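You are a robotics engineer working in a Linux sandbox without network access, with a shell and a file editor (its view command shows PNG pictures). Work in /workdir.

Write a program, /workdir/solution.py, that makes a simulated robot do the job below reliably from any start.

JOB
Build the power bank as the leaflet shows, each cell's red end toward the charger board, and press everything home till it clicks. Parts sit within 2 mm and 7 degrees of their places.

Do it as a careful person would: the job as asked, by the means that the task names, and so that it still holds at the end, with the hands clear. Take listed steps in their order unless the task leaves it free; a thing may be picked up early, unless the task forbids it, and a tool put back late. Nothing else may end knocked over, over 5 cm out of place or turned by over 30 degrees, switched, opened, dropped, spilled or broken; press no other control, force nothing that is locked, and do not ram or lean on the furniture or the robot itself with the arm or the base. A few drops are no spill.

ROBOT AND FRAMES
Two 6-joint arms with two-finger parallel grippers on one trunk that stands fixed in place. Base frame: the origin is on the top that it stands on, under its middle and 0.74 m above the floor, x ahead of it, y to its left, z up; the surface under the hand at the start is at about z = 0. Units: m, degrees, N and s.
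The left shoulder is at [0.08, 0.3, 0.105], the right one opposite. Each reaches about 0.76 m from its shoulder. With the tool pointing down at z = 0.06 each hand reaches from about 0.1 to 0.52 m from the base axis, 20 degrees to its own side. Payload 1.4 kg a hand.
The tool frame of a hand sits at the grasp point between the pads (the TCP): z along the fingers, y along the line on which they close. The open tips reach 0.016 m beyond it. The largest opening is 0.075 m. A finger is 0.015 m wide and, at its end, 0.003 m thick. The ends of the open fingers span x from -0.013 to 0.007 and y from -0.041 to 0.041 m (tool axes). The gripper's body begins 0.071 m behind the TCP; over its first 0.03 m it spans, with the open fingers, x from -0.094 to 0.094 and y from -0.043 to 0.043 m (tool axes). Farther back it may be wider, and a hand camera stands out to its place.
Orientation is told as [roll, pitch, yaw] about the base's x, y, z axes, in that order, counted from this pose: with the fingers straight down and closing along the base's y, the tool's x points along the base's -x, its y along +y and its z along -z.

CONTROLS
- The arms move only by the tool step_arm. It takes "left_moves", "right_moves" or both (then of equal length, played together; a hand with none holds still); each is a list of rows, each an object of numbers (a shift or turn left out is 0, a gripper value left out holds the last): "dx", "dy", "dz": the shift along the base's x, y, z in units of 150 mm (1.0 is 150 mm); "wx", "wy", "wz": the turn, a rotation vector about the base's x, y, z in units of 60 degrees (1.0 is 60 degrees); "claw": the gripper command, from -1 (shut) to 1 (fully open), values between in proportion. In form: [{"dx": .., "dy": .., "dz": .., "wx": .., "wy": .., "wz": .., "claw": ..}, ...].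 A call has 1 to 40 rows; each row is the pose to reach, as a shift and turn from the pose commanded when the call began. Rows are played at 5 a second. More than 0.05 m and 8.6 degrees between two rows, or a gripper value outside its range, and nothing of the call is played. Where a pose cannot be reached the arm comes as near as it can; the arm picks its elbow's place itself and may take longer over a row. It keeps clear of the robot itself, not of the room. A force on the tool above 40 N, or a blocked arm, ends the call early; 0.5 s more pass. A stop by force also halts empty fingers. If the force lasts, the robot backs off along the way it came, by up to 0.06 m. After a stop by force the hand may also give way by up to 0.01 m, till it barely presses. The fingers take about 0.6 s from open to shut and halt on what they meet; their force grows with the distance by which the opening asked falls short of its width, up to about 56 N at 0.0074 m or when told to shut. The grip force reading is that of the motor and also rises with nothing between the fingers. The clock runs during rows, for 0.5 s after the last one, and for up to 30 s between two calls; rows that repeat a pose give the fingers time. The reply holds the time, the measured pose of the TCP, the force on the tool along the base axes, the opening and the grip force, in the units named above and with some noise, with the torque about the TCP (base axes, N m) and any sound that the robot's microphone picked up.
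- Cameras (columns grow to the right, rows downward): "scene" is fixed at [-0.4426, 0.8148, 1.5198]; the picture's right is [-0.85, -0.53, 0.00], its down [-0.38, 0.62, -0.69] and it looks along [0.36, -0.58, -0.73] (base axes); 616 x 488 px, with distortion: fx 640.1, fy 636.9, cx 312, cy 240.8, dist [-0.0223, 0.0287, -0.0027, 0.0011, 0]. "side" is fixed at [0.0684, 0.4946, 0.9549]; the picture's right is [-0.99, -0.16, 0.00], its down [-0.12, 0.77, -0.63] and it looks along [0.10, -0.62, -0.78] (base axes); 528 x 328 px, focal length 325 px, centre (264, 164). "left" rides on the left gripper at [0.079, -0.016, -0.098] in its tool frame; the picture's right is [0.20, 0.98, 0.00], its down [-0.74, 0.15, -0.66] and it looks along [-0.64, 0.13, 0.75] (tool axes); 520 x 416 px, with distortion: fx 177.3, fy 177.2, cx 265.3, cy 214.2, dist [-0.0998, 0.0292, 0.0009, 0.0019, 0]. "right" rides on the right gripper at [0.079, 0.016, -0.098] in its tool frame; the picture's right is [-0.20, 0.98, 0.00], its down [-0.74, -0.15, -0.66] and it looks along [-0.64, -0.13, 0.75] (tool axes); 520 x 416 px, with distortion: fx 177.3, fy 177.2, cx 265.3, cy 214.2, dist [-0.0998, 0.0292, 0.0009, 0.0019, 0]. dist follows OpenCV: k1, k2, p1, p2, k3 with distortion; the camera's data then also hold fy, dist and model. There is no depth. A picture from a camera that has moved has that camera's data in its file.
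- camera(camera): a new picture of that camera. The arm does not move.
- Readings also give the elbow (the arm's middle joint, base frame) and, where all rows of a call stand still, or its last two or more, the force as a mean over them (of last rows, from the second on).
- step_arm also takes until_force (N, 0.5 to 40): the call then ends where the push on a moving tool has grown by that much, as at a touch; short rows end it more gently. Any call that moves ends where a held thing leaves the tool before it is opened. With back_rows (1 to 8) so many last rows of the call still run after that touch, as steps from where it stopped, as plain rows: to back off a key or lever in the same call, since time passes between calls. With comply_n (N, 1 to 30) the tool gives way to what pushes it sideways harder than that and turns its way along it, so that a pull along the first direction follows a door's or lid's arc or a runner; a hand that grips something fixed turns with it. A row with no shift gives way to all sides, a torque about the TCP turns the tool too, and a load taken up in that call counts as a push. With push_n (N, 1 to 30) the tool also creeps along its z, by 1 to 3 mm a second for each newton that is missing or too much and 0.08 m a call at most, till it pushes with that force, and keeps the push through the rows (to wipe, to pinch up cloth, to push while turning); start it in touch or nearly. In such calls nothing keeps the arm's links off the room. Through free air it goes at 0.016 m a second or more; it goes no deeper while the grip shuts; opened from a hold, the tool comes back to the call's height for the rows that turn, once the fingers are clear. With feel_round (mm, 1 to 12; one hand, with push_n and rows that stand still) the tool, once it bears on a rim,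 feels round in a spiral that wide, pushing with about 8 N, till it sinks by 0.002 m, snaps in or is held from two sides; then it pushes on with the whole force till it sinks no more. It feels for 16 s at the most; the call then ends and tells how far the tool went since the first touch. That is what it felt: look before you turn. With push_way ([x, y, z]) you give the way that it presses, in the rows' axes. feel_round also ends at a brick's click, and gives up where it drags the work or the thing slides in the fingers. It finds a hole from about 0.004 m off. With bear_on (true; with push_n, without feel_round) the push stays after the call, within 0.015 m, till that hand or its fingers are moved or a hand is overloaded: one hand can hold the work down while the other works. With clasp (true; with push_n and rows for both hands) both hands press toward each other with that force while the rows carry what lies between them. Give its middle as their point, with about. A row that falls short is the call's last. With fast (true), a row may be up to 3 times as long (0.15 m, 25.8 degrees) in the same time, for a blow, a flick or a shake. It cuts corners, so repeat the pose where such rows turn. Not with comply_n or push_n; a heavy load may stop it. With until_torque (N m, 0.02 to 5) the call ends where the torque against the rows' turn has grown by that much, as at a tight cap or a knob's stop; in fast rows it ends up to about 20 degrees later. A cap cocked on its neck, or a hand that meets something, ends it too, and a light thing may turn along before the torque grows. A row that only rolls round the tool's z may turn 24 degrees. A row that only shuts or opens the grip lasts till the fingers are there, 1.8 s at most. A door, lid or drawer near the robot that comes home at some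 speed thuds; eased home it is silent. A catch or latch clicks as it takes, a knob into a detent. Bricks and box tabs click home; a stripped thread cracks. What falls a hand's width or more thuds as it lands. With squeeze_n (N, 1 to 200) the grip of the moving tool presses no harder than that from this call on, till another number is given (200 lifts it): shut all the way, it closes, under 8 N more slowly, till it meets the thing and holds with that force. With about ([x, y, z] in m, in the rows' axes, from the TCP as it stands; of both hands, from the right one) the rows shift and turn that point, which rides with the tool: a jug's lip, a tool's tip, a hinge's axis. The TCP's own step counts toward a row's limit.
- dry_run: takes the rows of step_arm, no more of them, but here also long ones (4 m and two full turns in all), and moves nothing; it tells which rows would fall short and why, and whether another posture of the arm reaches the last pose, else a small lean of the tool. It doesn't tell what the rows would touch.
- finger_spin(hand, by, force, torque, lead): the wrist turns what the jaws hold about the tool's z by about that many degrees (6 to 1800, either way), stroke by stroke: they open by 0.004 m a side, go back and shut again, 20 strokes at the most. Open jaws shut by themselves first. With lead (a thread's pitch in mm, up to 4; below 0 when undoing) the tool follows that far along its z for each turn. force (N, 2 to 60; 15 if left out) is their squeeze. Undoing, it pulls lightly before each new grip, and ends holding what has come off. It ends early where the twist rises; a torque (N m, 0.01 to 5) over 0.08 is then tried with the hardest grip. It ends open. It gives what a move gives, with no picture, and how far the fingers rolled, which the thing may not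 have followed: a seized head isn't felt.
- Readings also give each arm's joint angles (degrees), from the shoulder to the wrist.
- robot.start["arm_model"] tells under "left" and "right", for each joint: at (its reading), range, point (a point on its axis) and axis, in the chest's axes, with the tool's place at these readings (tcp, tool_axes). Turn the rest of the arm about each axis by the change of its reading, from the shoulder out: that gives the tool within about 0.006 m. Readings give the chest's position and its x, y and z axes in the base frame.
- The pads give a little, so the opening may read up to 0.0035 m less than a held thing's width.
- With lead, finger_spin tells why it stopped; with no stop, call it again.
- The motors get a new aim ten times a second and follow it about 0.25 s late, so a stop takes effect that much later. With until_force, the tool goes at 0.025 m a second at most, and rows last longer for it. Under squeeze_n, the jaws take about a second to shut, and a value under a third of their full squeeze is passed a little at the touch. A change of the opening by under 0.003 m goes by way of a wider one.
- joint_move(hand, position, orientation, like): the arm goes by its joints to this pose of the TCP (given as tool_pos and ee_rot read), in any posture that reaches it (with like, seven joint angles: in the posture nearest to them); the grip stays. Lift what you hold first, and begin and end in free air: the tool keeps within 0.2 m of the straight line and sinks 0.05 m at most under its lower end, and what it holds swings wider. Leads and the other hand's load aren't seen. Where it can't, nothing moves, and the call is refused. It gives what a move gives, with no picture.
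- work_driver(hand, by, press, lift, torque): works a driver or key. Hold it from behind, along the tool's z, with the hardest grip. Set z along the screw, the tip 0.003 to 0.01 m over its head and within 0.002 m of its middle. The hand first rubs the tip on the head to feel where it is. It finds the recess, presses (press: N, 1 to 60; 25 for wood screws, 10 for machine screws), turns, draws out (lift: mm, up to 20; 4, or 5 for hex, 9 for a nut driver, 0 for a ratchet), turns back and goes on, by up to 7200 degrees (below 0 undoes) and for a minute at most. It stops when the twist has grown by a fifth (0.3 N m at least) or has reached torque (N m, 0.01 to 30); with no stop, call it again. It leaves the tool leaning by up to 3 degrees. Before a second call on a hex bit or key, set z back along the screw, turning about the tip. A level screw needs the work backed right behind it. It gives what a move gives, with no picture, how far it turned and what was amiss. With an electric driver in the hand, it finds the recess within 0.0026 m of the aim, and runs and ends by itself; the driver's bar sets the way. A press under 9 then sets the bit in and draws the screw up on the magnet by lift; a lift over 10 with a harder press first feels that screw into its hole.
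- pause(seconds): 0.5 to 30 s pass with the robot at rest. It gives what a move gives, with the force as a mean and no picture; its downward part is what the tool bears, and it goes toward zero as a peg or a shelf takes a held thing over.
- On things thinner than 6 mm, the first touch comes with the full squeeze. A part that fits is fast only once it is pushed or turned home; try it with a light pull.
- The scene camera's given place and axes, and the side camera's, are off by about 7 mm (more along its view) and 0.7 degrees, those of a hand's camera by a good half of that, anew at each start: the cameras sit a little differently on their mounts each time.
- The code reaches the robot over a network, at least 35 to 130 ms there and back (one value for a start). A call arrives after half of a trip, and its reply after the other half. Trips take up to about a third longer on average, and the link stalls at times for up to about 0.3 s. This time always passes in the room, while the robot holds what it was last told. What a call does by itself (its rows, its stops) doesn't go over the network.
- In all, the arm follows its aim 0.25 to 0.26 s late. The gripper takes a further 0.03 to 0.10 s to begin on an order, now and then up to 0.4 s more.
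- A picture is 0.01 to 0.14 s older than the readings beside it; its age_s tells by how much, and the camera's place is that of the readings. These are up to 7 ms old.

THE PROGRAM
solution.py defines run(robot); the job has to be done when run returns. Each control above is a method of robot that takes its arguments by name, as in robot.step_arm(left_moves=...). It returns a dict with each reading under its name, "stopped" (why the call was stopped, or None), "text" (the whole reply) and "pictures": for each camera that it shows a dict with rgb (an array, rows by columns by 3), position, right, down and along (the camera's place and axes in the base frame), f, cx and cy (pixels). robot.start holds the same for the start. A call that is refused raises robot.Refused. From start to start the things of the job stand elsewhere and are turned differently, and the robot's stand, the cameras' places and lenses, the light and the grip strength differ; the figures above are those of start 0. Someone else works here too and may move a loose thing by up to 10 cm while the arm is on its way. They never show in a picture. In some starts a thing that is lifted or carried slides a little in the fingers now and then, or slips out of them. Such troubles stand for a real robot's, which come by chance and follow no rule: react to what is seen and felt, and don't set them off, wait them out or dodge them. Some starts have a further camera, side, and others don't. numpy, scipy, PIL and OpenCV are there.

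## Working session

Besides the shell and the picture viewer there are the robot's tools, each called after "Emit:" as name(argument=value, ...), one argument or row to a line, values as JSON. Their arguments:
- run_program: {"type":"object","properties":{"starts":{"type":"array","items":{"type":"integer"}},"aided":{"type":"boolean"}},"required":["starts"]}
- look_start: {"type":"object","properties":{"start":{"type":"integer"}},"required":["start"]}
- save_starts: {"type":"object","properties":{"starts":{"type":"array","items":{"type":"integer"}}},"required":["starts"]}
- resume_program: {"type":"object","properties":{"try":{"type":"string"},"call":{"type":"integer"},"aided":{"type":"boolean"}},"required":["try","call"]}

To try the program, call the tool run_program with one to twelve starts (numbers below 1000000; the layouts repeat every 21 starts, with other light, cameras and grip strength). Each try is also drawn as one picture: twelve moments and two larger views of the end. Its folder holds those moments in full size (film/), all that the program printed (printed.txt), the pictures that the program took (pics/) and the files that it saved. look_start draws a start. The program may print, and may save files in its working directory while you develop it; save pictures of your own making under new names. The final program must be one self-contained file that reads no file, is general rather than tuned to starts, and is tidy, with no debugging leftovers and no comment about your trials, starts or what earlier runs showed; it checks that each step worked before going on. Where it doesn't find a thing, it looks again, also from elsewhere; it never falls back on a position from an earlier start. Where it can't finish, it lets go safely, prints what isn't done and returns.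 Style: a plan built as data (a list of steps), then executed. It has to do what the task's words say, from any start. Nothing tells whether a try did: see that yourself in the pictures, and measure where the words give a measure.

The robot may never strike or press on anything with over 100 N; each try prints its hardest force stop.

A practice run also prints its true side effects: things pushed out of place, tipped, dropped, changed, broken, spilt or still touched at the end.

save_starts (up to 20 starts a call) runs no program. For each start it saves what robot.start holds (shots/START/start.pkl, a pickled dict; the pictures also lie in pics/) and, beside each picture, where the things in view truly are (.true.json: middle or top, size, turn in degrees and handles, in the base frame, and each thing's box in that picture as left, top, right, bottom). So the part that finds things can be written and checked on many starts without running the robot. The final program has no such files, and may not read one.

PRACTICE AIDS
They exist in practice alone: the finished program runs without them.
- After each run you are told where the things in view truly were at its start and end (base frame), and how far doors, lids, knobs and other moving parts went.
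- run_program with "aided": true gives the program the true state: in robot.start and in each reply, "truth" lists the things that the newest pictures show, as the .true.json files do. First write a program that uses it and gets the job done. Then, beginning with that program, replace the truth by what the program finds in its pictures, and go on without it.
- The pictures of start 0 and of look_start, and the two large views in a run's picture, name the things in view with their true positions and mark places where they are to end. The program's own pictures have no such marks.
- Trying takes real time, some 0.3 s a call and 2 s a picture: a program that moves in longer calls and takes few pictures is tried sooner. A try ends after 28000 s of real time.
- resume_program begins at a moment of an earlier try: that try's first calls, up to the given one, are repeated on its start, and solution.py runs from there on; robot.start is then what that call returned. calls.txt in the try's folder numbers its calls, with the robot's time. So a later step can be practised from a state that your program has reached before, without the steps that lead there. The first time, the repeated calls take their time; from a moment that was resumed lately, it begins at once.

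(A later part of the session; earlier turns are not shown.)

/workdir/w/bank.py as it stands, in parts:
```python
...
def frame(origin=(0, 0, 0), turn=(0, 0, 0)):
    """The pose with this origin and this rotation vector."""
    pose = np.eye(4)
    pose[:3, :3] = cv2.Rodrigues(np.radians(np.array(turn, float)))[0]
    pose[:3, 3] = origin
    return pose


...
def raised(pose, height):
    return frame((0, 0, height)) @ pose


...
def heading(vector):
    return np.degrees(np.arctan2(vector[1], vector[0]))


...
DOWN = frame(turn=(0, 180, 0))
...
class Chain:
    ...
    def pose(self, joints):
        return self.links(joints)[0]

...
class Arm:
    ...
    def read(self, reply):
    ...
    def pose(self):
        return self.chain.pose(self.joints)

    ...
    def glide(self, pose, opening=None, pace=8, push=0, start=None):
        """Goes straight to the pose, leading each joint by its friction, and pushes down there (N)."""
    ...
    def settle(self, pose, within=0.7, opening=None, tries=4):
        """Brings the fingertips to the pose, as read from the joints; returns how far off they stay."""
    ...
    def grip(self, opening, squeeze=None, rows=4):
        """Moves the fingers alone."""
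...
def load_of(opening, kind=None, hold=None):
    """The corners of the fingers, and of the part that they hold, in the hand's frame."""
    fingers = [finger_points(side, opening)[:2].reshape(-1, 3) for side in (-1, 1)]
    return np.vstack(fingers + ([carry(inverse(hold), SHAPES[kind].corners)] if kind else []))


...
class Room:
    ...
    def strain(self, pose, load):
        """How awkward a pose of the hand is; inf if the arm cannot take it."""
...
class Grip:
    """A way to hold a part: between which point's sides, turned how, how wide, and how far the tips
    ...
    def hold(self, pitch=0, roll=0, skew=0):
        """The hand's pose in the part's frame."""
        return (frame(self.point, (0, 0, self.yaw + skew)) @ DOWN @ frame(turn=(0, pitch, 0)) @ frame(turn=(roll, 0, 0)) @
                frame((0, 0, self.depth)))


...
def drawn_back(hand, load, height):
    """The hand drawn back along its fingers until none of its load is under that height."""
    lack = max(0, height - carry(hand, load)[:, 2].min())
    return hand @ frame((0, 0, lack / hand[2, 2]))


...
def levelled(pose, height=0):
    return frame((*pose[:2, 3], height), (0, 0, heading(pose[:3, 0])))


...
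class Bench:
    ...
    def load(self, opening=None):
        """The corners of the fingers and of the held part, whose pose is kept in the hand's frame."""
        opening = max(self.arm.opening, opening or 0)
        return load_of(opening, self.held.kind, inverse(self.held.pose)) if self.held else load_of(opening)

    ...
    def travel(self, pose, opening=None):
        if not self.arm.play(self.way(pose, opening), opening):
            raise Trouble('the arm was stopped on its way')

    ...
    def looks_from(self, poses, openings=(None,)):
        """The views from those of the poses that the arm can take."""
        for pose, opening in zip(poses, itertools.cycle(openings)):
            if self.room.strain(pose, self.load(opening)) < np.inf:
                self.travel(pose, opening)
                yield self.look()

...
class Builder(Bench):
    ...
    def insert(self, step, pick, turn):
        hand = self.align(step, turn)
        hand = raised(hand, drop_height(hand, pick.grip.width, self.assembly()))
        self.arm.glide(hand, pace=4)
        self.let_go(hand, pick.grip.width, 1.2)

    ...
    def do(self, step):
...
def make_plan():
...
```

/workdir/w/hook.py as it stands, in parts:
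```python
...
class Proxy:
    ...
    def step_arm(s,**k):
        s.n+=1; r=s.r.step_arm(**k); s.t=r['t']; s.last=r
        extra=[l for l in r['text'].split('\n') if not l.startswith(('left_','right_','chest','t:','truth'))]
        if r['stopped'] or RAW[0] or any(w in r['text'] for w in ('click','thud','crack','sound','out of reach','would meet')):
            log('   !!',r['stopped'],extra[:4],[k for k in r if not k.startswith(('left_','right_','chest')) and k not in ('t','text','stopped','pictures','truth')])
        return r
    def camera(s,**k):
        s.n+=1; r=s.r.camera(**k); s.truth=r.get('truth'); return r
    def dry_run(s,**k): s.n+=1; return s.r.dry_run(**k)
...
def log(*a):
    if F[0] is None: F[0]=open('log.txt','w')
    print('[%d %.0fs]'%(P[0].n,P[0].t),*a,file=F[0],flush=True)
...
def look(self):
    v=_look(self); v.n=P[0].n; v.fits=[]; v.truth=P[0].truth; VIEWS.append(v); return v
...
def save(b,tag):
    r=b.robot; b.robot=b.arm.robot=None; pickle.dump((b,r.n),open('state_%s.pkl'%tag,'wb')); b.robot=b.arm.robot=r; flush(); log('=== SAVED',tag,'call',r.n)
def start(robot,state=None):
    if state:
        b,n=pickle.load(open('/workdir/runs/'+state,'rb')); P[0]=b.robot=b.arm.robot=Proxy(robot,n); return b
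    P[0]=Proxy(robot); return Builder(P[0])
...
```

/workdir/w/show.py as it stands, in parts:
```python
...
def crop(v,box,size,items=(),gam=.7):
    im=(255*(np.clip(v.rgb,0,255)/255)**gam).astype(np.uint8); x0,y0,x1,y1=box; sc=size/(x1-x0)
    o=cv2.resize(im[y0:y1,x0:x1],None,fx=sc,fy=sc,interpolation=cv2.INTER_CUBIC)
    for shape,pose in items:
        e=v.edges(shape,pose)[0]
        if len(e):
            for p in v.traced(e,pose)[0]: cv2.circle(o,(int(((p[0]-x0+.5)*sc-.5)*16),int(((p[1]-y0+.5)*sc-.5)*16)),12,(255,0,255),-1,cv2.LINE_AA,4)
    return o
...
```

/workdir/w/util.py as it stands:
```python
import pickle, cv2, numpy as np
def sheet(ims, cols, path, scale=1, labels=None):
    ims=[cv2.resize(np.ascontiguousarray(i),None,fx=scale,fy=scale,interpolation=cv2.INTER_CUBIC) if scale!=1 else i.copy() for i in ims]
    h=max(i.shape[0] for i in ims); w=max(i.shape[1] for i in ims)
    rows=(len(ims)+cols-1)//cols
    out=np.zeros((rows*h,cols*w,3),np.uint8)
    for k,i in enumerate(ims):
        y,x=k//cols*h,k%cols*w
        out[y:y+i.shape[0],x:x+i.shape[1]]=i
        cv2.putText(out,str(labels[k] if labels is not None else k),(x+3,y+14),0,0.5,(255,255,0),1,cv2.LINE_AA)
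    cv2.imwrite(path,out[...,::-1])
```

```bash
cd /workdir && python - <<'E'
import sys; sys.path.insert(0,'w')
import cv2,glob
from util import sheet
for r in ('004_start4','005_start4'):
    print(r,[f.split('/')[-1] for f in sorted(glob.glob(f'runs/{r}/pics/*.png'))])
fs=sorted(glob.glob('runs/005_start4/pics/*right.png'))+sorted(glob.glob('runs/004_start4/pics/*right.png'))
ims=[cv2.resize(cv2.imread(f)[...,::-1],None,fx=.4,fy=.4,interpolation=cv2.INTER_AREA) for f in fs]
sheet(ims,7,'w/a.png',labels=[f[5:8]+'/'+f.split('/')[-1][:3] for f in fs])
E
```

```text
004_start4 ['000_left.png', '000_right.png', '000_scene.png', '000_side.png', '002_right.png', '005_right.png', '007_right.png', '009_right.png', '011_right.png', '014_right.png', '016_right.png', '020_right.png', '022_right.png', '024_right.png', '026_right.png', '029_right.png', '031_right.png', '033_right.png', '036_right.png', '038_right.png', '041_right.png', '043_right.png', '046_right.png', '048_right.png', '050_right.png', '053_right.png', '055_right.png', '058_right.png', '060_right.png', '063_right.png', '065_right.png', '067_right.png', '070_right.png', '072_right.png', '074_right.png']
005_start4 ['000_left.png', '000_right.png', '000_scene.png', '000_side.png', '003_right.png', '006_right.png', '008_right.png', '010_right.png', '013_right.png', '015_right.png', '017_right.png', '020_right.png', '022_right.png', '024_right.png', '026_right.png', '029_right.png', '031_right.png', '033_right.png', '035_right.png', '038_right.png', '040_right.png', '042_right.png', '045_right.png', '047_right.png', '049_right.png', '051_right.png', '054_right.png', '057_right.png', '059_right.png', '061_right.png', '064_right.png', '066_right.png', '069_right.png', '071_right.png', '074_right.png', '076_right.png',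 '078_right.png', '081_right.png', '083_right.png', '086_right.png', '088_right.png', '090_right.png', '093_right.png', '095_right.png', '097_right.png', '100_right.png', '102_right.png', '104_right.png', '106_right.png', '108_right.png', '111_right.png', '113_right.png', '115_right.png', '117_right.png', '119_right.png', '121_right.png', '123_right.png', '126_right.png', '128_right.png', '130_right.png', '132_right.png', '134_right.png', '136_right.png', '139_right.png', '141_right.png', '143_right.png', '145_right.png', '147_right.png', '149_right.png', '151_right.png', '154_right.png', '156_right.png', '158_right.png', '160_right.png', '162_right.png', '164_right.png', '166_right.png', '168_right.png', '171_right.png', '173_right.png', '175_right.png', '177_right.png', '179_right.png', '181_right.png', '183_right.png', '185_right.png', '188_right.png', '190_right.png', '192_right.png', '194_right.png', '196_right.png', '198_right.png', '200_right.png', '202_right.png', '205_right.png', '207_right.png', '209_right.png', '211_right.png', '213_right.png', '215_right.png', '217_right.png', '219_right.png', '221_right.png', '224_right.png', '226_right.png', '228_right.png', '230_right.png', '232_right.png', '234_right.png', '236_right.png', '238_right.png', '240_right.png', '243_right.png', '245_right.png', '247_right.png', '249_right.png', '251_right.png', '253_right.png', '255_right.png', '257_right.png', '259_right.png', '261_right.png', '264_right.png', '266_right.png', '268_right.png', '270_right.png', '272_right.png', '274_right.png', '276_right.png', '278_right.png', '280_right.png', '282_right.png', '285_right.png', '287_right.png', '289_right.png', '291_right.png', '293_right.png', '295_right.png', '297_right.png', '299_right.png', '301_right.png', '303_right.png',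 '305_right.png', '308_right.png', '310_right.png', '312_right.png', '314_right.png', '316_right.png', '318_right.png', '320_right.png', '322_right.png', '324_right.png', '326_right.png', '328_right.png', '330_right.png', '333_right.png', '335_right.png', '337_right.png', '339_right.png', '341_right.png', '343_right.png', '345_right.png', '347_right.png', '349_right.png', '351_right.png', '353_right.png', '355_right.png', '358_right.png', '360_right.png', '362_right.png', '364_right.png', '366_right.png', '368_right.png']
```

View /workdir/w/a.png

```text
read_image /workdir/w/a.png failed: ret.returncode=1, ret.stderr=b'convert: the picture is 1456x4814 pixels; each side may be at most 4096\n'
```

```bash
cd /workdir && python - <<'E'
import sys; sys.path.insert(0,'w')
import cv2,glob,json,numpy as np
from util import sheet
c=[]
for f in glob.glob('runs/00[4-9]*/pics/*right.json')+glob.glob('runs/01[0-2]*/pics/*right.json'):
    d=json.load(open(f))
    try: p,a=d['position'],d['along']
    except KeyError: continue
    if a[0]>.75 and p[0]>.3: c.append((f,np.round(p,2),np.round(a,2)))
print(len(c))
for x in c[:14]: print(x)
E
```

```text
29
('runs/007_start1/pics/039_right.json', array([ 0.38, -0.28,  0.24]), array([ 0.82, -0.13, -0.56]))
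('runs/007_start1/pics/036_right.json', array([ 0.33, -0.14,  0.24]), array([ 0.79,  0.26, -0.56]))
('runs/005_start4/pics/093_right.json', array([ 0.32, -0.12,  0.08]), array([ 0.96, -0.14, -0.25]))
('runs/007_start9/pics/039_right.json', array([ 0.38, -0.29,  0.24]), array([ 0.82, -0.14, -0.56]))
('runs/007_start9/pics/036_right.json', array([ 0.33, -0.14,  0.24]), array([ 0.79,  0.27, -0.56]))
('runs/006_start12/pics/147_right.json', array([ 0.34, -0.15,  0.07]), array([ 0.98, -0.14, -0.12]))
('runs/006_start12/pics/149_right.json', array([ 0.3 , -0.15,  0.07]), array([ 0.98, -0.13, -0.14]))
('runs/006_start12/pics/170_right.json', array([ 0.34, -0.09,  0.13]), array([ 0.81,  0.16, -0.56]))
('runs/006_start12/pics/156_right.json', array([ 0.38, -0.15,  0.13]), array([ 0.82,  0.17, -0.55]))
('runs/006_start12/pics/177_right.json', array([ 0.35, -0.08,  0.07]), array([ 0.98, -0.12, -0.13]))
('runs/006_start12/pics/145_right.json', array([ 0.34, -0.13,  0.07]), array([ 0.78, -0.6 , -0.14]))
('runs/006_start12/pics/181_right.json', array([ 0.4 , -0.08,  0.08]), array([ 0.99, -0.11, -0.12]))
('runs/006_start12/pics/165_right.json', array([ 0.3 , -0.11,  0.07]), array([ 0.84,  0.52, -0.13]))
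('runs/006_start12/pics/192_right.json', array([ 0.4 , -0.21,  0.13]), array([ 0.82,  0.16, -0.55]))
```

```bash
cd /workdir && python - <<'E'
import sys; sys.path.insert(0,'w')
import cv2,glob,json,numpy as np
def rect(f,y0,y1,s0,s1,sc=4,foot=.5):
    d=json.load(open(f)); im=cv2.imread(f[:-5]+'.png')
    lean=np.radians(22)
    Y,S=np.meshgrid(np.arange(y1,y0,-1/sc)/1000,np.arange(s1,s0,-1/sc)/1000)
    P=np.stack([foot+S*np.sin(lean),Y,S*np.cos(lean)],-1)-d['position']
    R=np.array([d['right'],d['down'],d['along']]); c=P@R.T; x,y=c[...,0]/c[...,2],c[...,1]/c[...,2]; r=x*x+y*y; g=1+r*(d['dist'][0]+r*d['dist'][1])
    return cv2.remap(im,(x*g*d['f']+d['cx']).astype('f4'),(y*g*d['f']+d['cy']).astype('f4'),cv2.INTER_CUBIC)
a=rect('runs/006_start12/pics/181_right.json',-260,-60,0,300,3.4); b=rect('runs/006_start12/pics/192_right.json',-440,-220,0,300,3.4)
cv2.imwrite('w/a.png',np.hstack([a,b]))
E
```

```text
(no output)
```

View /workdir/w/a.png

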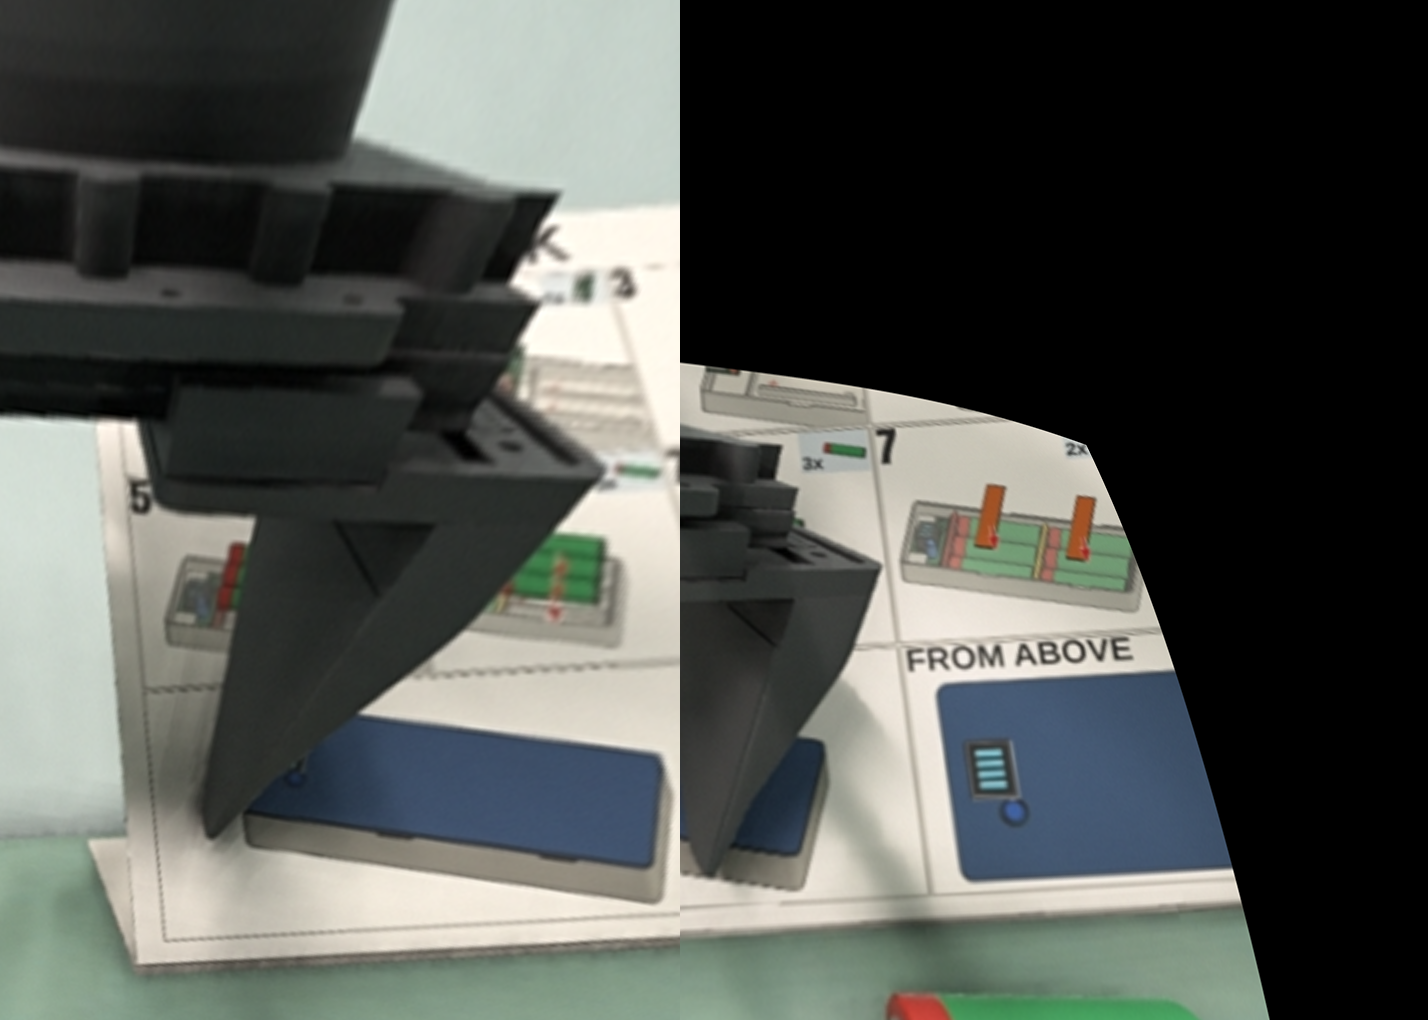

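```bash
cd /workdir && python - <<'E'
s=open('w/hook.py').read()
a=s.index("        extra=[l"); b=s.index("        return r\n    def camera")
s=s[:a]+"""        s.odd(r)
"""+s[b:]
s=s.replace("    def camera(s,**k):\n        s.n+=1; r=s.r.camera(**k);","""    def odd(s,r):
        extra=[l for l in r['text'].split('\\n') if not l.startswith(('left_','right_','chest','t:','truth','right joints allow','left joints allow')) and l.strip()]
        if r.get('stopped') or extra: log('   !!',r.get('stopped'),extra[:4])
    def camera(s,**k):
        s.n+=1; r=s.r.camera(**k); s.lastcam=r;""")
open('w/hook.py','w').write(s)
E
cat > solution.py <<'E'
import sys; sys.path.insert(0,'/workdir/w')
from hook import *
@guarded
def run(robot):
    b=start(robot,'013_start14/state_0.pkl')
    b.loose=[p for p in b.loose if p.worth>.2]
    for k,step in enumerate(make_plan()):
        if k in (0,3,4,5,6): b.do(step); save(b,str(k+1))
    log(b.robot.lastcam['text'][:600])
E
```

```text
(no output)
```

Emit:
resume_program(
  try="013_start14",
  call=44,
  aided=true,
)

```text
start 14: the program ran to its end; ended at 192 s after 69 calls; force stops 2, the hardest at 40 N; side effects: pb strip yellow is still touched; picture: runs/017_start14/film.png
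truly, at the start (base frame, m): white bank shell middle [0.282, -0.311, 0.012], turned -86.0 degrees; red contact strip middle [0.368, -0.119, 0.014], turned 4.0 degrees; yellow contact strip middle [0.414, -0.115, 0.014], turned 4.0 degrees; black contact strip middle [0.46, -0.112, 0.014], turned 4.0 degrees; charger board middle [0.281, -0.1, 0.018], turned -86.0 degrees; level display middle [0.15, -0.347, 0.008], turned 166.0 degrees; blue button cap middle [0.276, -0.464, 0.013], turned -12.0 degrees; round green cell middle [0.491, -0.592, 0.009], turned -89.0 degrees; round green cell middle [0.117, -0.528, 0.009], turned 92.0 degrees; round green cell middle [0.297, -0.603, 0.009], turned -175.0 degrees; round green cell middle [0.189, -0.42, 0.009], turned 39.0 degrees; round green cell middle [0.149, -0.431, 0.009], turned -118.0 degrees; round green cell middle [0.457, -0.471, 0.014], turned 103.0 degrees; orange cell strap middle [0.199, -0.667, 0.013], turned -76.0 degrees; orange cell strap middle [0.296, -0.642, 0.013], turned -76.0 degrees; blue bank lid middle [0.388, -0.321, 0.019], turned -97.0 degrees
truly, at the end (base frame, m): white bank shell middle [0.278, -0.321, 0.012], turned -88.0 degrees; red contact strip middle [0.276, -0.256, 0.019], turned -88.0 degrees; yellow contact strip middle [0.279, -0.33, 0.054], turned -86.0 degrees; black contact strip middle [0.46, -0.111, 0.014], turned 4.0 degrees; charger board middle [0.275, -0.247, 0.014], turned -88.0 degrees; level display middle [0.15, -0.347, 0.008], turned 166.0 degrees; blue button cap middle [0.276, -0.464, 0.013], turned -12.0 degrees; round green cell middle [0.491, -0.592, 0.009], turned -89.0 degrees; round green cell middle [0.117, -0.528, 0.009], turned 92.0 degrees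; round green cell middle [0.297, -0.603, 0.009], turned -175.0 degrees; round green cell middle [0.189, -0.42, 0.009], turned 39.0 degrees; round green cell middle [0.149, -0.431, 0.009], turned -118.0 degrees; round green cell middle [0.457, -0.471, 0.014], turned 103.0 degrees; orange cell strap middle [0.199, -0.667, 0.013], turned -76.0 degrees; orange cell strap middle [0.296, -0.642, 0.013], turned -76.0 degrees; blue bank lid middle [0.388, -0.321, 0.019], turned -97.0 degrees
)
                         ~~~~^^^^^^
  File "/workdir/w/bank.py", line 1451, in do
    self.insert(step, pick, turn)
    ~~~~~~~~~~~^^^^^^^^^^^^^^^^^^
  File "/workdir/w/hook.py", line 40, in g
    try: r=f(self,*a,**k)
           ~^^^^^^^^^^^^^
  File "/workdir/w/bank.py", line 1418, in insert
    hand = self.align(step, turn)
  File "/workdir/w/hook.py", line 40, in g
    try: r=f(self,*a,**k)
           ~^^^^^^^^^^^^^
  File "/workdir/w/bank.py", line 1399, in align
    raise Trouble(f'the {step.kind} is not where it was gripped')
bank.Trouble: the yellow strip is not where it was gripped

calls 113 sim 192 real 89 cpu 4
```

```bash
cd /workdir && cat runs/017*/log.txt | grep -v -E '^left_|settle|let_go|find |choose|insert |pick_up|-> True err.*F \[ ?-?[0-3]\.[0-9]* +-?[0-3]\.[0-9]* +-?[0-2]\.[0-9]* ?\]' | cut -c1-200 | head -120
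```

```text
[46 57s]  confirm board@P(280.1,-99.0,16.8 h-85.2 t2.5)  -> True 
[46 57s] approach charger board  -> (board@P(281.9,-100.9,17.5 h-85.5 t0.3) Pick(P(-3.0,0.0,4.5 h-0.0 t0.0) y180 w55 o67 c0.9) P(0.0,0.0,0.0 h0.0 t0.0)) 
[50 66s]  grip 0 15  -> None 54.5
[53 69s]   sight_held v53 arr  -> True Fit(P(277.3,-234.5,39.6 h-86.3 t4.8) s0.66 v0.86) held P(1.4,0.3,3.3 h0.6 t4.7)
[53 69s]   sight_shell v53  -> True Fit(P(284.0,-310.2,0.4 h-86.0 t0.5) s1.00 v0.44)
[56 74s]   sight_held v56 arr  -> True Fit(P(278.4,-237.4,29.5 h-86.4 t0.7) s0.68 v0.86) held P(1.3,0.2,3.6 h0.7 t4.5)
[56 74s]   sight_shell v56  -> True Fit(P(283.9,-310.2,0.3 h-85.8 t0.7) s0.89 v0.42)
[56 74s]  align charger board P(0.0,0.0,0.0 h0.0 t0.0)  -> P(278.6,-235.9,13.2 h-85.1 t5.1) 
[58 77s]   grip 57.00  -> None 57.1
[60 79s]  sight_shell v60  -> True Fit(P(288.9,-296.8,-0.6 h-85.1 t0.5) s0.62 v0.64)
[60 79s] inspect charger board  -> None Fit(P(277.7,-229.5,13.9 h-87.9 t6.3) s0.46 v0.70)v60
[66 98s]  glide P(278.1,-226.9,13.0 h-175.4 t0.5) pace=4 push=4 -> True err [ 0.46  3.56 10.66  1.04 -0.27 -0.16] F [-0.6  1.2 20.4]
[67 99s]  glide P(278.1,-226.9,13.0 h-175.4 t0.5) pace=4 push=8 -> True err [ 0.45  3.67 10.56  1.04 -0.27  0.04] F [-0.1  0.4 21.3]
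[68 101s]  glide P(278.1,-226.9,13.0 h-175.4 t0.5) pace=4 push=13 -> True err [-0.76  3.26 10.14  1.03 -0.18 -0.06] F [-1.   0.9 16. ]
[69 104s]  glide P(278.1,-226.9,13.0 h-175.4 t0.5) pace=4 push=19 -> True err [-4.49  1.62  7.28  0.78  1.08  0.13] F [-0.2 -0.4 31.7]
[70 106s]    !! stopped in row 11 (right hand): the force on the tool passed its limit at 40 N (the readings are from after the stop); the commanded pose is now the measured one ['stops so far: 1, the
[70 106s]  glide P(278.1,-226.9,13.0 h-175.4 t0.5) pace=4 push=26 -> False err [-5.91  5.69 -0.1   1.45  1.36  0.13] F [-1.1 -0.4  2.9]
[71 108s]    !! None ['stops so far: 1, the hardest at 40 N']
[71 108s] press charger board (0 3 1.60) (4 8 13 19 26)  -> False 
[72 108s]  sight_shell v72  -> False Fit(P(280.2,-301.9,0.2 h-88.9 t0.7) s0.53 v0.90)
[72 108s] inspect charger board  -> None Fit(P(274.7,-226.9,10.6 h-82.3 t0.9) s0.18 v0.68)v72
[72 108s] === SAVED 1 call 72
[73 113s]    !! None ['stops so far: 1, the hardest at 40 N']
[74 113s]  confirm red strip@P(371.7,-117.1,5.7 h-175.4 t1.2)  -> True 
[74 113s] approach red strip  -> (red strip@P(368.5,-114.4,5.9 h-174.0 t2.2) Pick(P(-0.0,-0.0,12.5 h90.0 t0.0) y90 w3 o15 c1.1) P(0.0,0.0,0.0 h-0.0 t0.0)) 
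[75 115s]    !! None ['stops so far: 1, the hardest at 40 N']
[76 118s]    !! None ['stops so far: 1, the hardest at 40 N']
[77 121s]    !! None ['stops so far: 1, the hardest at 40 N']
[78 124s]    !! None ['stops so far: 1, the hardest at 40 N']
[79 127s]    !! None ['stops so far: 1, the hardest at 40 N']
[80 128s]    !! None ['stops so far: 1, the hardest at 40 N']
[81 130s]    !! None ['stops so far: 1, the hardest at 40 N']
[81 130s]  grip 0 15  -> None 3.6
[82 131s]    !! None ['stops so far: 1, the hardest at 40 N']
[83 136s]    !! None ['stops so far: 1, the hardest at 40 N']
[84 136s]   sight_held v84 arr  -> True Fit(P(277.6,-242.4,38.7 h-84.0 t1.7) s0.78 v0.40) held P(-1.1,0.3,10.0 h-90.7 t1.3)
[84 136s]   sight_shell v84  -> True Fit(P(280.2,-318.3,1.6 h-89.1 t1.3) s0.80 v0.93)
[85 138s]    !! None ['stops so far: 1, the hardest at 40 N']
[86 141s]    !! None ['stops so far: 1, the hardest at 40 N']
[87 144s]    !! None ['stops so far: 1, the hardest at 40 N']
[88 147s]    !! None ['stops so far: 1, the hardest at 40 N']
[89 150s]    !! None ['stops so far: 1, the hardest at 40 N']
[90 150s]   sight_held v90 arr  -> True Fit(P(278.8,-262.1,29.4 h-89.5 t1.9) s0.65 v0.40) held P(-0.6,0.2,10.0 h-90.3 t1.9)
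[90 150s]   sight_shell v90  -> True Fit(P(280.2,-318.5,1.4 h-88.9 t1.1) s0.79 v0.92)
[90 150s]  align red strip P(0.0,0.0,0.0 h-0.0 t0.0)  -> P(278.4,-262.3,14.5 h-179.2 t2.1) 
[91 152s]    !! None ['stops so far: 1, the hardest at 40 N']
[91 152s]  glide P(278.4,-262.3,17.5 h-179.2 t2.1) pace=4 -> True err [0.29 1.23 7.39 0.03 0.25 0.07] F [ 1.9  0.8 11. ]
[92 154s]    !! None ['stops so far: 1, the hardest at 40 N']
[92 154s]   grip 5.40  -> None 5.3
[93 155s]    !! None ['stops so far: 1, the hardest at 40 N']
[94 155s]  sight_shell v94  -> True Fit(P(281.1,-321.4,0.1 h-88.1 t0.1) s1.00 v0.90)
[94 155s] inspect red strip  -> [-1.91  0.46 -0.1  -0.97 -2.44 -0.35] Fit(P(279.6,-263.5,4.0 h-88.5 t2.6) s0.89 v0.23)v94
[95 156s]    !! None ['stops so far: 1, the hardest at 40 N']
[96 159s]    !! None ['stops so far: 1, the hardest at 40 N']
[97 161s]    !! None ['stops so far: 1, the hardest at 40 N']
[97 161s]  glide P(279.2,-265.4,20.5 h-178.1 t0.1) pace=4 push=4 -> True err [ 0.94 -1.83  5.16 -0.55 -0.3  -0.1 ] F [ 0.6 -1.1  8. ]
[98 163s]    !! None ['stops so far: 1, the hardest at 40 N']
[98 163s]  glide P(279.2,-265.4,20.5 h-178.1 t0.1) pace=4 push=8 -> True err [ 1.04 -2.79  4.85 -0.85 -0.32  0.  ] F [-0.5 -0.4  8.2]
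[99 165s]    !! None ['stops so far: 1, the hardest at 40 N']
[99 165s]  glide P(279.2,-265.4,20.5 h-178.1 t0.1) pace=4 push=13 -> True err [ 3.36 -1.82 -9.98 -0.54 -0.49  0.  ] F [ 0.  -0.1  3.2]
[100 167s]    !! None ['stops so far: 1, the hardest at 40 N']
[100 167s]  glide P(279.2,-265.4,20.5 h-178.1 t0.1) pace=4 push=19 -> True err [  3.63  -1.52 -10.39  -0.55  -0.3    0.  ] F [-0.4  0.4  7.5]
[101 170s]    !! None ['stops so far: 1, the hardest at 40 N']
[101 170s]  glide P(279.2,-265.4,20.5 h-178.1 t0.1) pace=4 push=26 -> True err [  2.06  -1.4  -11.94  -0.48   0.1   -0.2 ] F [-0.2  0.  12.9]
[102 171s]    !! None ['stops so far: 1, the hardest at 40 N']
[102 171s] press red strip (0 0 16.50) (4 8 13 19 26)  -> False 
[103 171s]  sight_shell v103  -> True Fit(P(279.9,-319.0,0.2 h-87.6 t0.1) s1.00 v0.93)
[103 171s] inspect red strip  -> None Fit(P(277.4,-266.9,5.0 h-84.1 t5.6) s0.09 v0.45)v103
[103 171s] === SAVED 4 call 103
[104 176s]    !! None ['stops so far: 1, the hardest at 40 N']
[105 176s]  confirm yellow strip@P(416.1,-110.9,5.9 h-174.8 t1.2)  -> True 
[105 176s] approach yellow strip  -> (yellow strip@P(413.0,-111.1,7.1 h-174.8 t3.9) Pick(P(-0.0,-0.0,12.5 h90.0 t0.0) y270 w3 o15 c1.3) P(0.0,0.0,0.0 h180.0 t0.0)) 
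[106 178s]    !! None ['stops so far: 1, the hardest at 40 N']
[106 178s]  glide P(414.7,-111.3,31.0 h-84.8 t3.9)  -> True err [-1.4  -0.19  2.8   0.45 -0.25  0.  ] F [-4.6 -2.5 -1.6]
[107 181s]    !! None ['stops so far: 1, the hardest at 40 N']
[108 184s]    !! None ['stops so far: 1, the hardest at 40 N']
[109 185s]    !! None ['stops so far: 1, the hardest at 40 N']
[110 186s]    !! stopped in row 1 (right hand): the force on the tool passed its limit at 40 N (the readings are from after the stop); the commanded pose is now the measured one ['stops so far: 2, the
[110 186s]  grip 0 15  -> None 3.4
[111 188s]    !! None ['stops so far: 2, the hardest at 40 N']
[112 192s]    !! None ['stops so far: 2, the hardest at 40 N']
[113 192s]   sight_held v113 arr  -> False Fit(P(280.7,-329.9,44.8 h93.5 t2.9) s0.59 v0.45) held P(-0.9,-0.0,15.5 h90.0 t0.0)
[113 192s]  align yellow strip P(0.0,0.0,0.0 h180.0 t0.0)  TROUBLE the yellow strip is not where it was gripped
[113 192s] Traceback (most recent call last):
  File "/workdir/w/hook.py", line 79, in run
    try: f(robot)
         ~^^^^^^^
  File "solution.py", line 8, in run
    if k in (0,3,4,5,6): b.do(step); save(b,str(k+1))
                         ~~~~^^^^^^
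  File "/workdir/w/bank.py", line 1451, in do
    self.insert(step, pick, turn)
    ~~~~~~~~~~~^^^^^^^^^^^^^^^^^^
  File "/workdir/w/hook.py", line 40, in g
    try: r=f(self,*a,**k)
           ~^^^^^^^^^^^^^
  File "/workdir/w/bank.py", line 1418, in insert
    hand = self.align(step, turn)
  File "/workdir/w/hook.py", line 40, in g
    try: r=f(self,*a,**k)
           ~^^^^^^^^^^^^^
  File "/workdir/w/bank.py", line 1399, in align
    raise Trouble(f'the {step.kind} is not where it was gripped')
bank.Trouble: the yellow strip is not where it was gripped
```

```bash
cd /workdir && sed -i "s/'right joints allow','left joints allow')/'right joints allow','left joints allow','stops so far')/" w/hook.py && python w/show.py 17 56,60,72,74,90,94,103,105,113 150,60,370,260 && echo ok; grep -E '^\[(5[6-9]|6[0-5]|7[5-9]|8[0-3]|10[7-9]|11)' runs/017*/log.txt | grep -E 'glide|settle' | cut -c1-180
```

```text
ok
[57 75s]  glide P(278.6,-235.9,24.7 h-85.1 t5.1) pace=4 -> True err [-0.56 -0.48 -0.02 -0.12  0.19 -0.11] F [-0.6 -0.1  0.7]
[59 79s]   glide P(278.6,-237.0,36.8 h-85.1 t5.1)  -> True err [-1.14  0.06 -0.53  0.18  0.12 -0.01] F [-0.8 -0.4 -1.3]
[65 96s]  settle P(278.1,-226.9,21.1 h-175.4 t0.5) 1  -> 3.31 err [ 0.11  3.3   3.6   0.96 -0.38 -0.36] F [0.7 1.2 6.9] trim [-0.15  0.94  0.72 -0.97  0.85 -0.3 ]
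[75 115s]  glide P(369.4,-114.6,29.3 h-84.0 t2.2)  -> True err [  1.6   -5.46 -12.05  -1.28  -0.36   0.24] F [-2.4 -0.8 -0.6]
[79 127s]  settle P(369.4,-114.6,29.3 h-84.0 t2.2) 1.20  -> 2.41 err [ 1.68 -1.72 -1.89 -0.31 -0.12 -0.14] F [0.7 0.  0.4] trim [ 0.18 -0.05 -0.69  0.76 -0.1   0.18]
[80 128s]  glide P(369.0,-114.5,18.4 h-84.0 t2.2) pace=6 -> True err [ 1.84 -1.05 -1.17  0.04 -0.56 -0.04] F [ 0.3 -0.1  0.7]
[82 131s]  glide P(369.0,-114.5,28.4 h-84.0 t2.2)  -> True err [ 0.47 -2.43 -4.53 -0.45  0.16 -0.24] F [ 0.  -1.  -2.3]
[108 184s]  settle P(414.7,-111.3,31.0 h-84.8 t3.9) 1.20  -> 0.34 err [ 0.3  -0.15  0.38  0.13 -0.09 -0.1 ] F [ 1.2 -0.3 -0.4] trim [ 0.16 -0.21 -1.09  1.26 -0.31  0.05]
[109 185s]  glide P(413.9,-111.2,19.6 h-84.8 t3.9) pace=6 -> True err [ 0.86  0.23  2.35  0.25 -0.27 -0.1 ] F [0.4 0.6 1.2]
[111 188s]  glide P(413.9,-111.2,29.6 h-84.8 t3.9)  -> True err [-1.43  3.69  5.04  0.5   0.15  0.41] F [-2.1 -1.4 -1.7]
```

View /workdir/w/a.png

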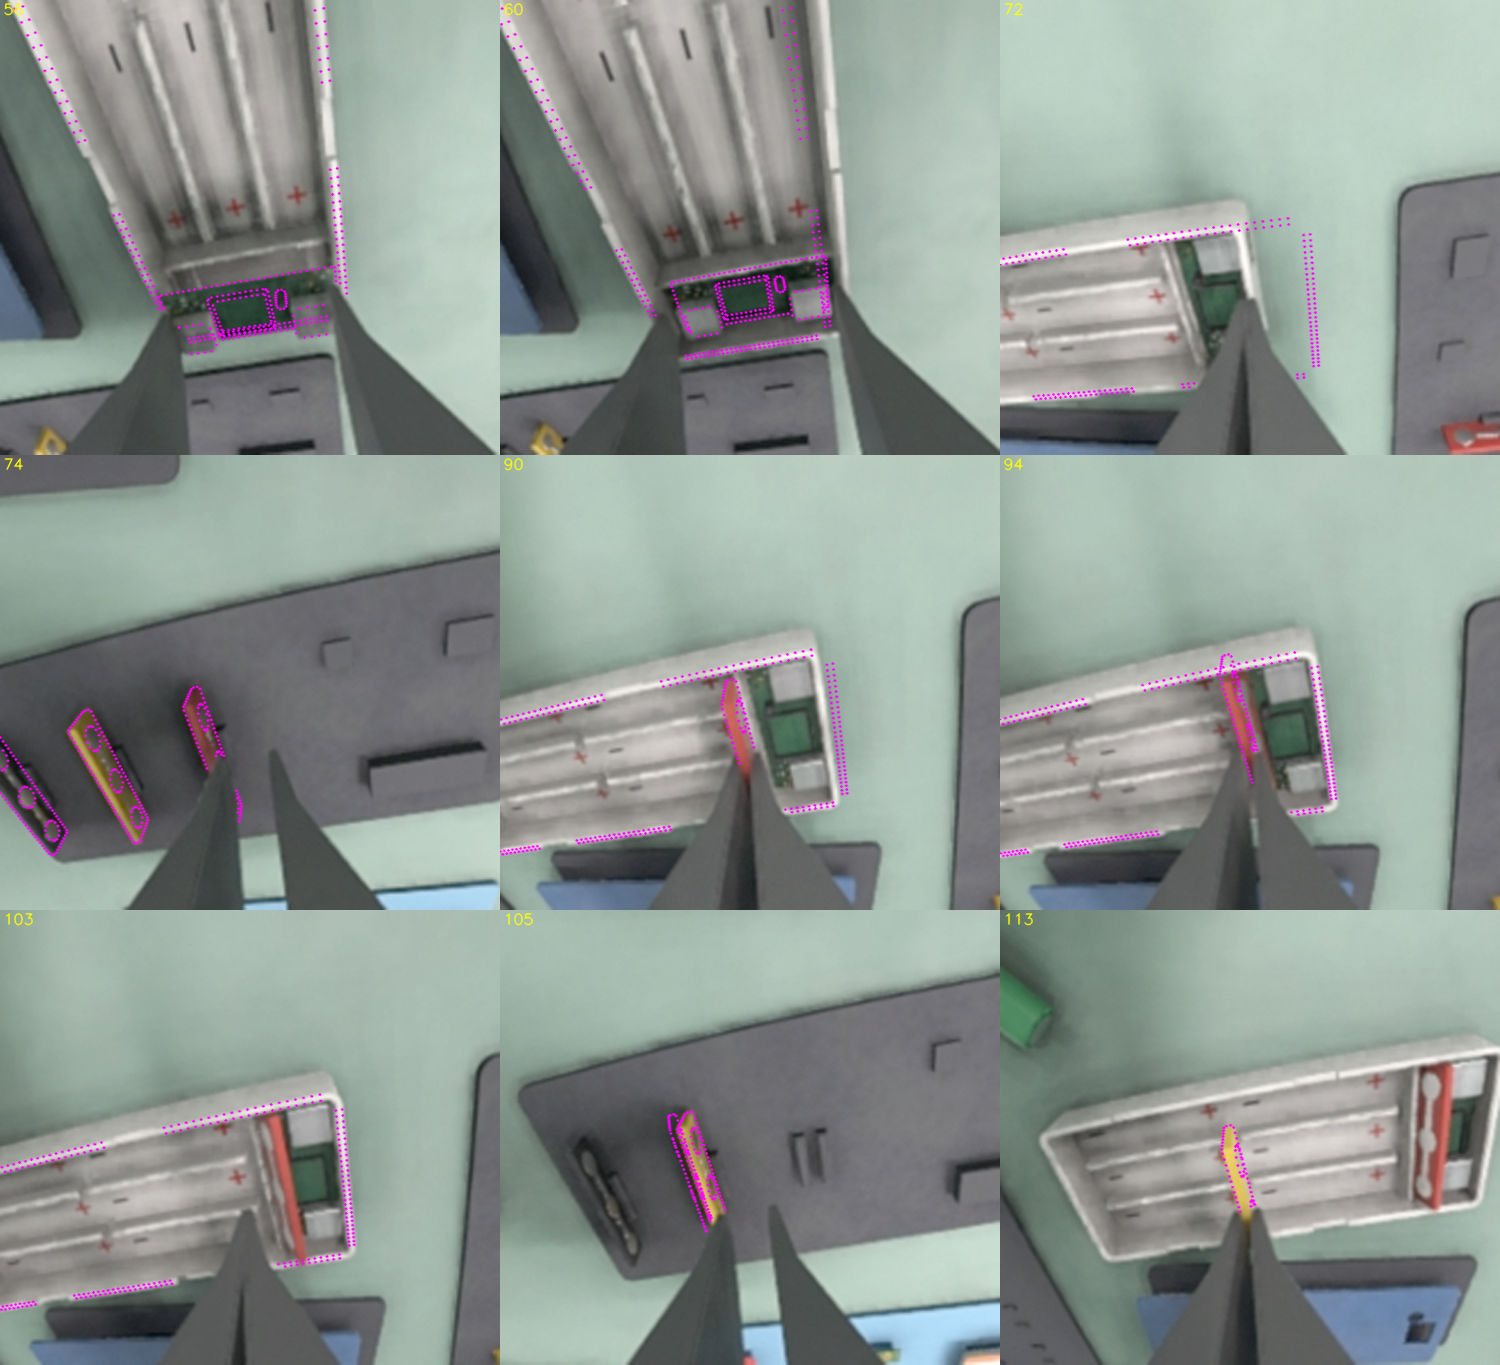

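```bash
cd /workdir
cat > solution.py <<'E'
import sys; sys.path.insert(0,'/workdir/w')
from hook import *
@guarded
def run(robot):
    b=start(robot,'015_start14/state_1.pkl'); a=b.arm
    c=b.shell@frame((-73.6,0,8.4))
    az=heading(c[:3,3]-a.chain.foot)
    poses=[frame(c[:3,3],(0,0,az+y))@frame(turn=(r,p,0))@DOWN@frame((-x,0,-d)) for y,p,r,x,d in ((0,0,0,30,30),(0,-25,0,0,30),(45,-25,0,0,30),(85,-25,0,0,30),(-45,-25,0,0,30),(-100,-25,0,0,30),(-100,0,0,0,30),(0,-25,20,0,30),(0,-25,-20,0,30))]
    for v in b.looks_from([drawn_back(p,load_of(75),34) for p in poses],(75,)): log(v.n)
    hand=c@Grip((5.3,-11.3,5),90,3,0).hold()
    if b.room.strain(hand,load_of(9))>9: hand=c@Grip((5.3,-11.3,5),270,3,0).hold()
    b.travel(raised(hand,20),9); a.settle(raised(hand,20),.5); b.look()
    a.glide(hand,pace=4); a.grip(0,15); b.look()
    a.glide(raised(hand,8),pace=2); v=b.look(); log([(t['name'],t['centre'],t['tilt']) for t in v.truth if 'shell' in t['name'] or 'charger' in t['name']])
    a.glide(raised(hand,20),pace=2); v=b.look(); log([(t['name'],t['centre'],t['tilt']) for t in v.truth if 'shell' in t['name'] or 'charger' in t['name']])
E
```

```text
(no output)
```

Emit:
resume_program(
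  try="015_start14",
  call=75,
  aided=true,
)

```text
start 14: the program ran to its end; ended at 117 s after 3 calls; force stops 0; side effects: none; picture: runs/018_start14/film.png
truly, at the start (base frame, m): white bank shell middle [0.282, -0.311, 0.012], turned -86.0 degrees; red contact strip middle [0.368, -0.119, 0.014], turned 4.0 degrees; yellow contact strip middle [0.414, -0.115, 0.014], turned 4.0 degrees; black contact strip middle [0.46, -0.112, 0.014], turned 4.0 degrees; charger board middle [0.281, -0.1, 0.018], turned -86.0 degrees; level display middle [0.15, -0.347, 0.008], turned 166.0 degrees; blue button cap middle [0.276, -0.464, 0.013], turned -12.0 degrees; round green cell middle [0.491, -0.592, 0.009], turned -89.0 degrees; round green cell middle [0.117, -0.528, 0.009], turned 92.0 degrees; round green cell middle [0.297, -0.603, 0.009], turned -175.0 degrees; round green cell middle [0.189, -0.42, 0.009], turned 39.0 degrees; round green cell middle [0.149, -0.431, 0.009], turned -118.0 degrees; round green cell middle [0.457, -0.471, 0.014], turned 103.0 degrees; orange cell strap middle [0.199, -0.667, 0.013], turned -76.0 degrees; orange cell strap middle [0.296, -0.642, 0.013], turned -76.0 degrees; blue bank lid middle [0.388, -0.321, 0.019], turned -97.0 degrees
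truly, at the end (base frame, m): white bank shell middle [0.279, -0.312, 0.012], turned -85.0 degrees; red contact strip middle [0.368, -0.119, 0.014], turned 4.0 degrees; yellow contact strip middle [0.414, -0.115, 0.014], turned 4.0 degrees; black contact strip middle [0.46, -0.112, 0.014], turned 4.0 degrees; charger board middle [0.272, -0.238, 0.013], turned -85.0 degrees; level display middle [0.15, -0.347, 0.008], turned 166.0 degrees; blue button cap middle [0.276, -0.464, 0.013], turned -12.0 degrees; round green cell middle [0.491, -0.592, 0.009], turned -89.0 degrees; round green cell middle [0.117, -0.528, 0.009], turned 92.0 degrees; round green cell middle [0.297, -0.603, 0.009], turned -175.0 degrees; round green cell middle [0.189, -0.42, 0.009], turned 39.0 degrees; round green cell middle [0.149, -0.431, 0.009], turned -118.0 degrees; round green cell middle [0.457, -0.471, 0.014], turned 103.0 degrees; orange cell strap middle [0.199, -0.667, 0.013], turned -76.0 degrees; orange cell strap middle [0.296, -0.642, 0.013], turned -76.0 degrees; blue bank lid middle [0.388, -0.321, 0.019], turned -97.0 degrees
Traceback (most recent call last):
  File "/workdir/w/hook.py", line 79, in run
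    try: f(robot)
         ~^^^^^^^
  File "solution.py", line 9, in run
    for v in b.looks_from([drawn_back(p,load_of(75),34) for p in poses],(75,)): log(v.n)
             ~~~~~~~~~~~~^^^^^^^^^^^^^^^^^^^^^^^^^^^^^^^^^^^^^^^^^^^^^^^^^^^^^
  File "/workdir/w/bank.py", line 1189, in looks_from
    self.travel(pose, opening)
    ~~~~~~~~~~~^^^^^^^^^^^^^^^
  File "/workdir/w/bank.py", line 1177, in travel
    raise Trouble('the arm was stopped on its way')
bank.Trouble: the arm was stopped on its way

calls 78 sim 117 real 2 cpu 0
```

```bash
cd /workdir && cat runs/018*/log.txt | cut -c1-200
```

```text
[77 115s] 77
[78 117s]    !! None ["right hand out of reach, approached as far as the arm can: row 9 (row 9: the arm would meet the robot's body; short by 0.003 m and 2.0 degrees)"]
[78 117s] Traceback (most recent call last):
  File "/workdir/w/hook.py", line 79, in run
    try: f(robot)
         ~^^^^^^^
  File "solution.py", line 9, in run
    for v in b.looks_from([drawn_back(p,load_of(75),34) for p in poses],(75,)): log(v.n)
             ~~~~~~~~~~~~^^^^^^^^^^^^^^^^^^^^^^^^^^^^^^^^^^^^^^^^^^^^^^^^^^^^^
  File "/workdir/w/bank.py", line 1189, in looks_from
    self.travel(pose, opening)
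    ~~~~~~~~~~~^^^^^^^^^^^^^^^
  File "/workdir/w/bank.py", line 1177, in travel
    raise Trouble('the arm was stopped on its way')
bank.Trouble: the arm was stopped on its way
```

```bash
cd /workdir && ls runs/012_start10 | head; cat runs/012_start10/solution.py | head -40; python - <<'E'
import pickle,glob,collections,re
for f in glob.glob('/workdir/runs/012_start10/*.pkl'):
    D=pickle.load(open(f,'rb')); print(f,type(D),len(D))
    L=D if isinstance(D,list) else D.get('log',[])
    seen=set()
    for l in L:
        t=[x for x in (l.values() if isinstance(l,dict) else l) if isinstance(x,str) and len(x)>20]
        for x in t:
            k=re.sub(r'[-\d.]+','#',x)
            if k not in seen and len(seen)<8: seen.add(k); print(repr(x[:420]))
E
```

```text
calls.txt
dry.pkl
film
film.png
pics
printed.txt
solution.py
import sys; sys.path.insert(0,'/workdir/w')
from bank import *
import pickle
def run(robot):
    arm=Arm(robot); room=Room(arm.chain); rng=np.random.default_rng(0); out=[]
    q=arm.chain.solve(frame((260,-300,80))@DOWN); arm.play(room.route(arm.joints,q)); arm.shiver(q)
    while len(out)<150:
        az=rng.uniform(-40,40); r=rng.uniform(60,130); t=rng.uniform(0,32); yaw=rng.uniform(-115,115)
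        P=frame(arm.chain.foot+r*direction(az)+(0,0,8),(0,0,az+rng.uniform(-30,30)))@frame(turn=(0,t,0))@frame(turn=(0,0,yaw))@DOWN
        j=arm.chain.solve(P)
        if j is None or arm.chain.slack(j)<2: continue
        g=room.gap(j)
        if not -30<g<20: continue
        path=room.leg(q,j)[1::3]+[j]
        rows=[dict(zip(('dx','dy','dz','wx','wy','wz'),(offset(arm.told.pose(k)@inverse(TIP),arm.aim)/np.repeat((150,60),3)).tolist())) for k in path]
        txt=robot.dry_run(right_moves=rows)['text']
        out.append((j,P,g,txt,len(rows)))
    pickle.dump(out,open('dry.pkl','wb'))
    print(out[0][3][:300]); print(sum('fall short' in o[3] for o in out))
/workdir/runs/012_start10/dry.pkl <class 'list'> 150
"right hand would fall short: row 3, 4, 5 (row 3: the arm would meet the robot's body; short by 0.023 m and 15.0 degrees; no clear posture reaches the last pose from here)"
"right hand would fall short: row 3, 4 (row 3: the arm would meet the robot's body; short by 0.014 m and 8.0 degrees; no clear posture reaches the last pose from here; it does with the tool turned by [-14.0, 6.0, 1.0] degrees about the base axes)"
'every row is in reach'
"right hand would fall short: row 4 (row 4: the arm would meet the robot's body; short by 0.011 m and 10.0 degrees; no clear posture reaches the last pose from here; it does with the tool turned by [14.0, 26.0, 6.0] degrees about the base axes)"
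"right hand would fall short: row 2, 3 (row 2: the arm would meet the robot's body; short by 0.064 m and 2.0 degrees; no clear posture reaches the last pose from here)"
"right hand would fall short: row 4, 5, 6 (row 4: the arm would meet the robot's body; short by 0.003 m and 3.0 degrees; no clear posture reaches the last pose from here; it does with the tool turned by [9.0, 28.0, -3.0] degrees about the base axes)"
"right hand would fall short: row 4 (row 4: the arm would meet the robot's body; short by 0.021 m and 12.0 degrees; no clear posture reaches the last pose from here)"
"right hand would fall short: row 4, 5, 6, 7 (row 4: the arm would meet the robot's body; short by 0.014 m and 14.0 degrees; no clear posture reaches the last pose from here)"
```

```bash
cd /workdir && cat > w/t14.py <<'E'
from show import *
S=SHAPES['shell']
v0=load(17,56); P=[f for k,f in v0.fits if k=='shell'][-1].pose
v=load(17,60)
for k,f in v.fits: print(k,f.pose[:3,3],heading(f.pose[:3,0]),f.support,f.seen)
print(v0.hand[:3,3],v.hand[:3,3],[ (t['centre'],t['yaw']) for t in v.truth if 'shell' in t['name']])
g=v.fit(S,levelled(P),RESTING,(),P)
a=crop(v,(100,0,400,260),750,[(S,P)]); b=crop(v,(100,0,400,260),750,[(S,g.pose)])
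sheet([a,b],2,'w/a.png')
E
python w/t14.py
```

```text
shell [ 283.83 -311.49    1.22] -83.4726673145116 0.3415841584158416 0.63125
shell [ 288.95 -296.79   -0.71] -85.0212148313609 0.6213592233009708 0.64375
shell [ 281.09 -300.38    2.4 ] -85.3608305367782 0.7142857142857143 0.6125
shell [ 288.89 -296.8    -0.62] -85.11331401189652 0.6213592233009708 0.64375
board [ 277.73 -229.47   13.86] -87.92222732562946 0.46099290780141844 0.7014925373134329
[ 278.51 -236.39   33.21] [ 277.14 -237.59   36.91] [([0.282, -0.311, 0.024], -85.0)]
```

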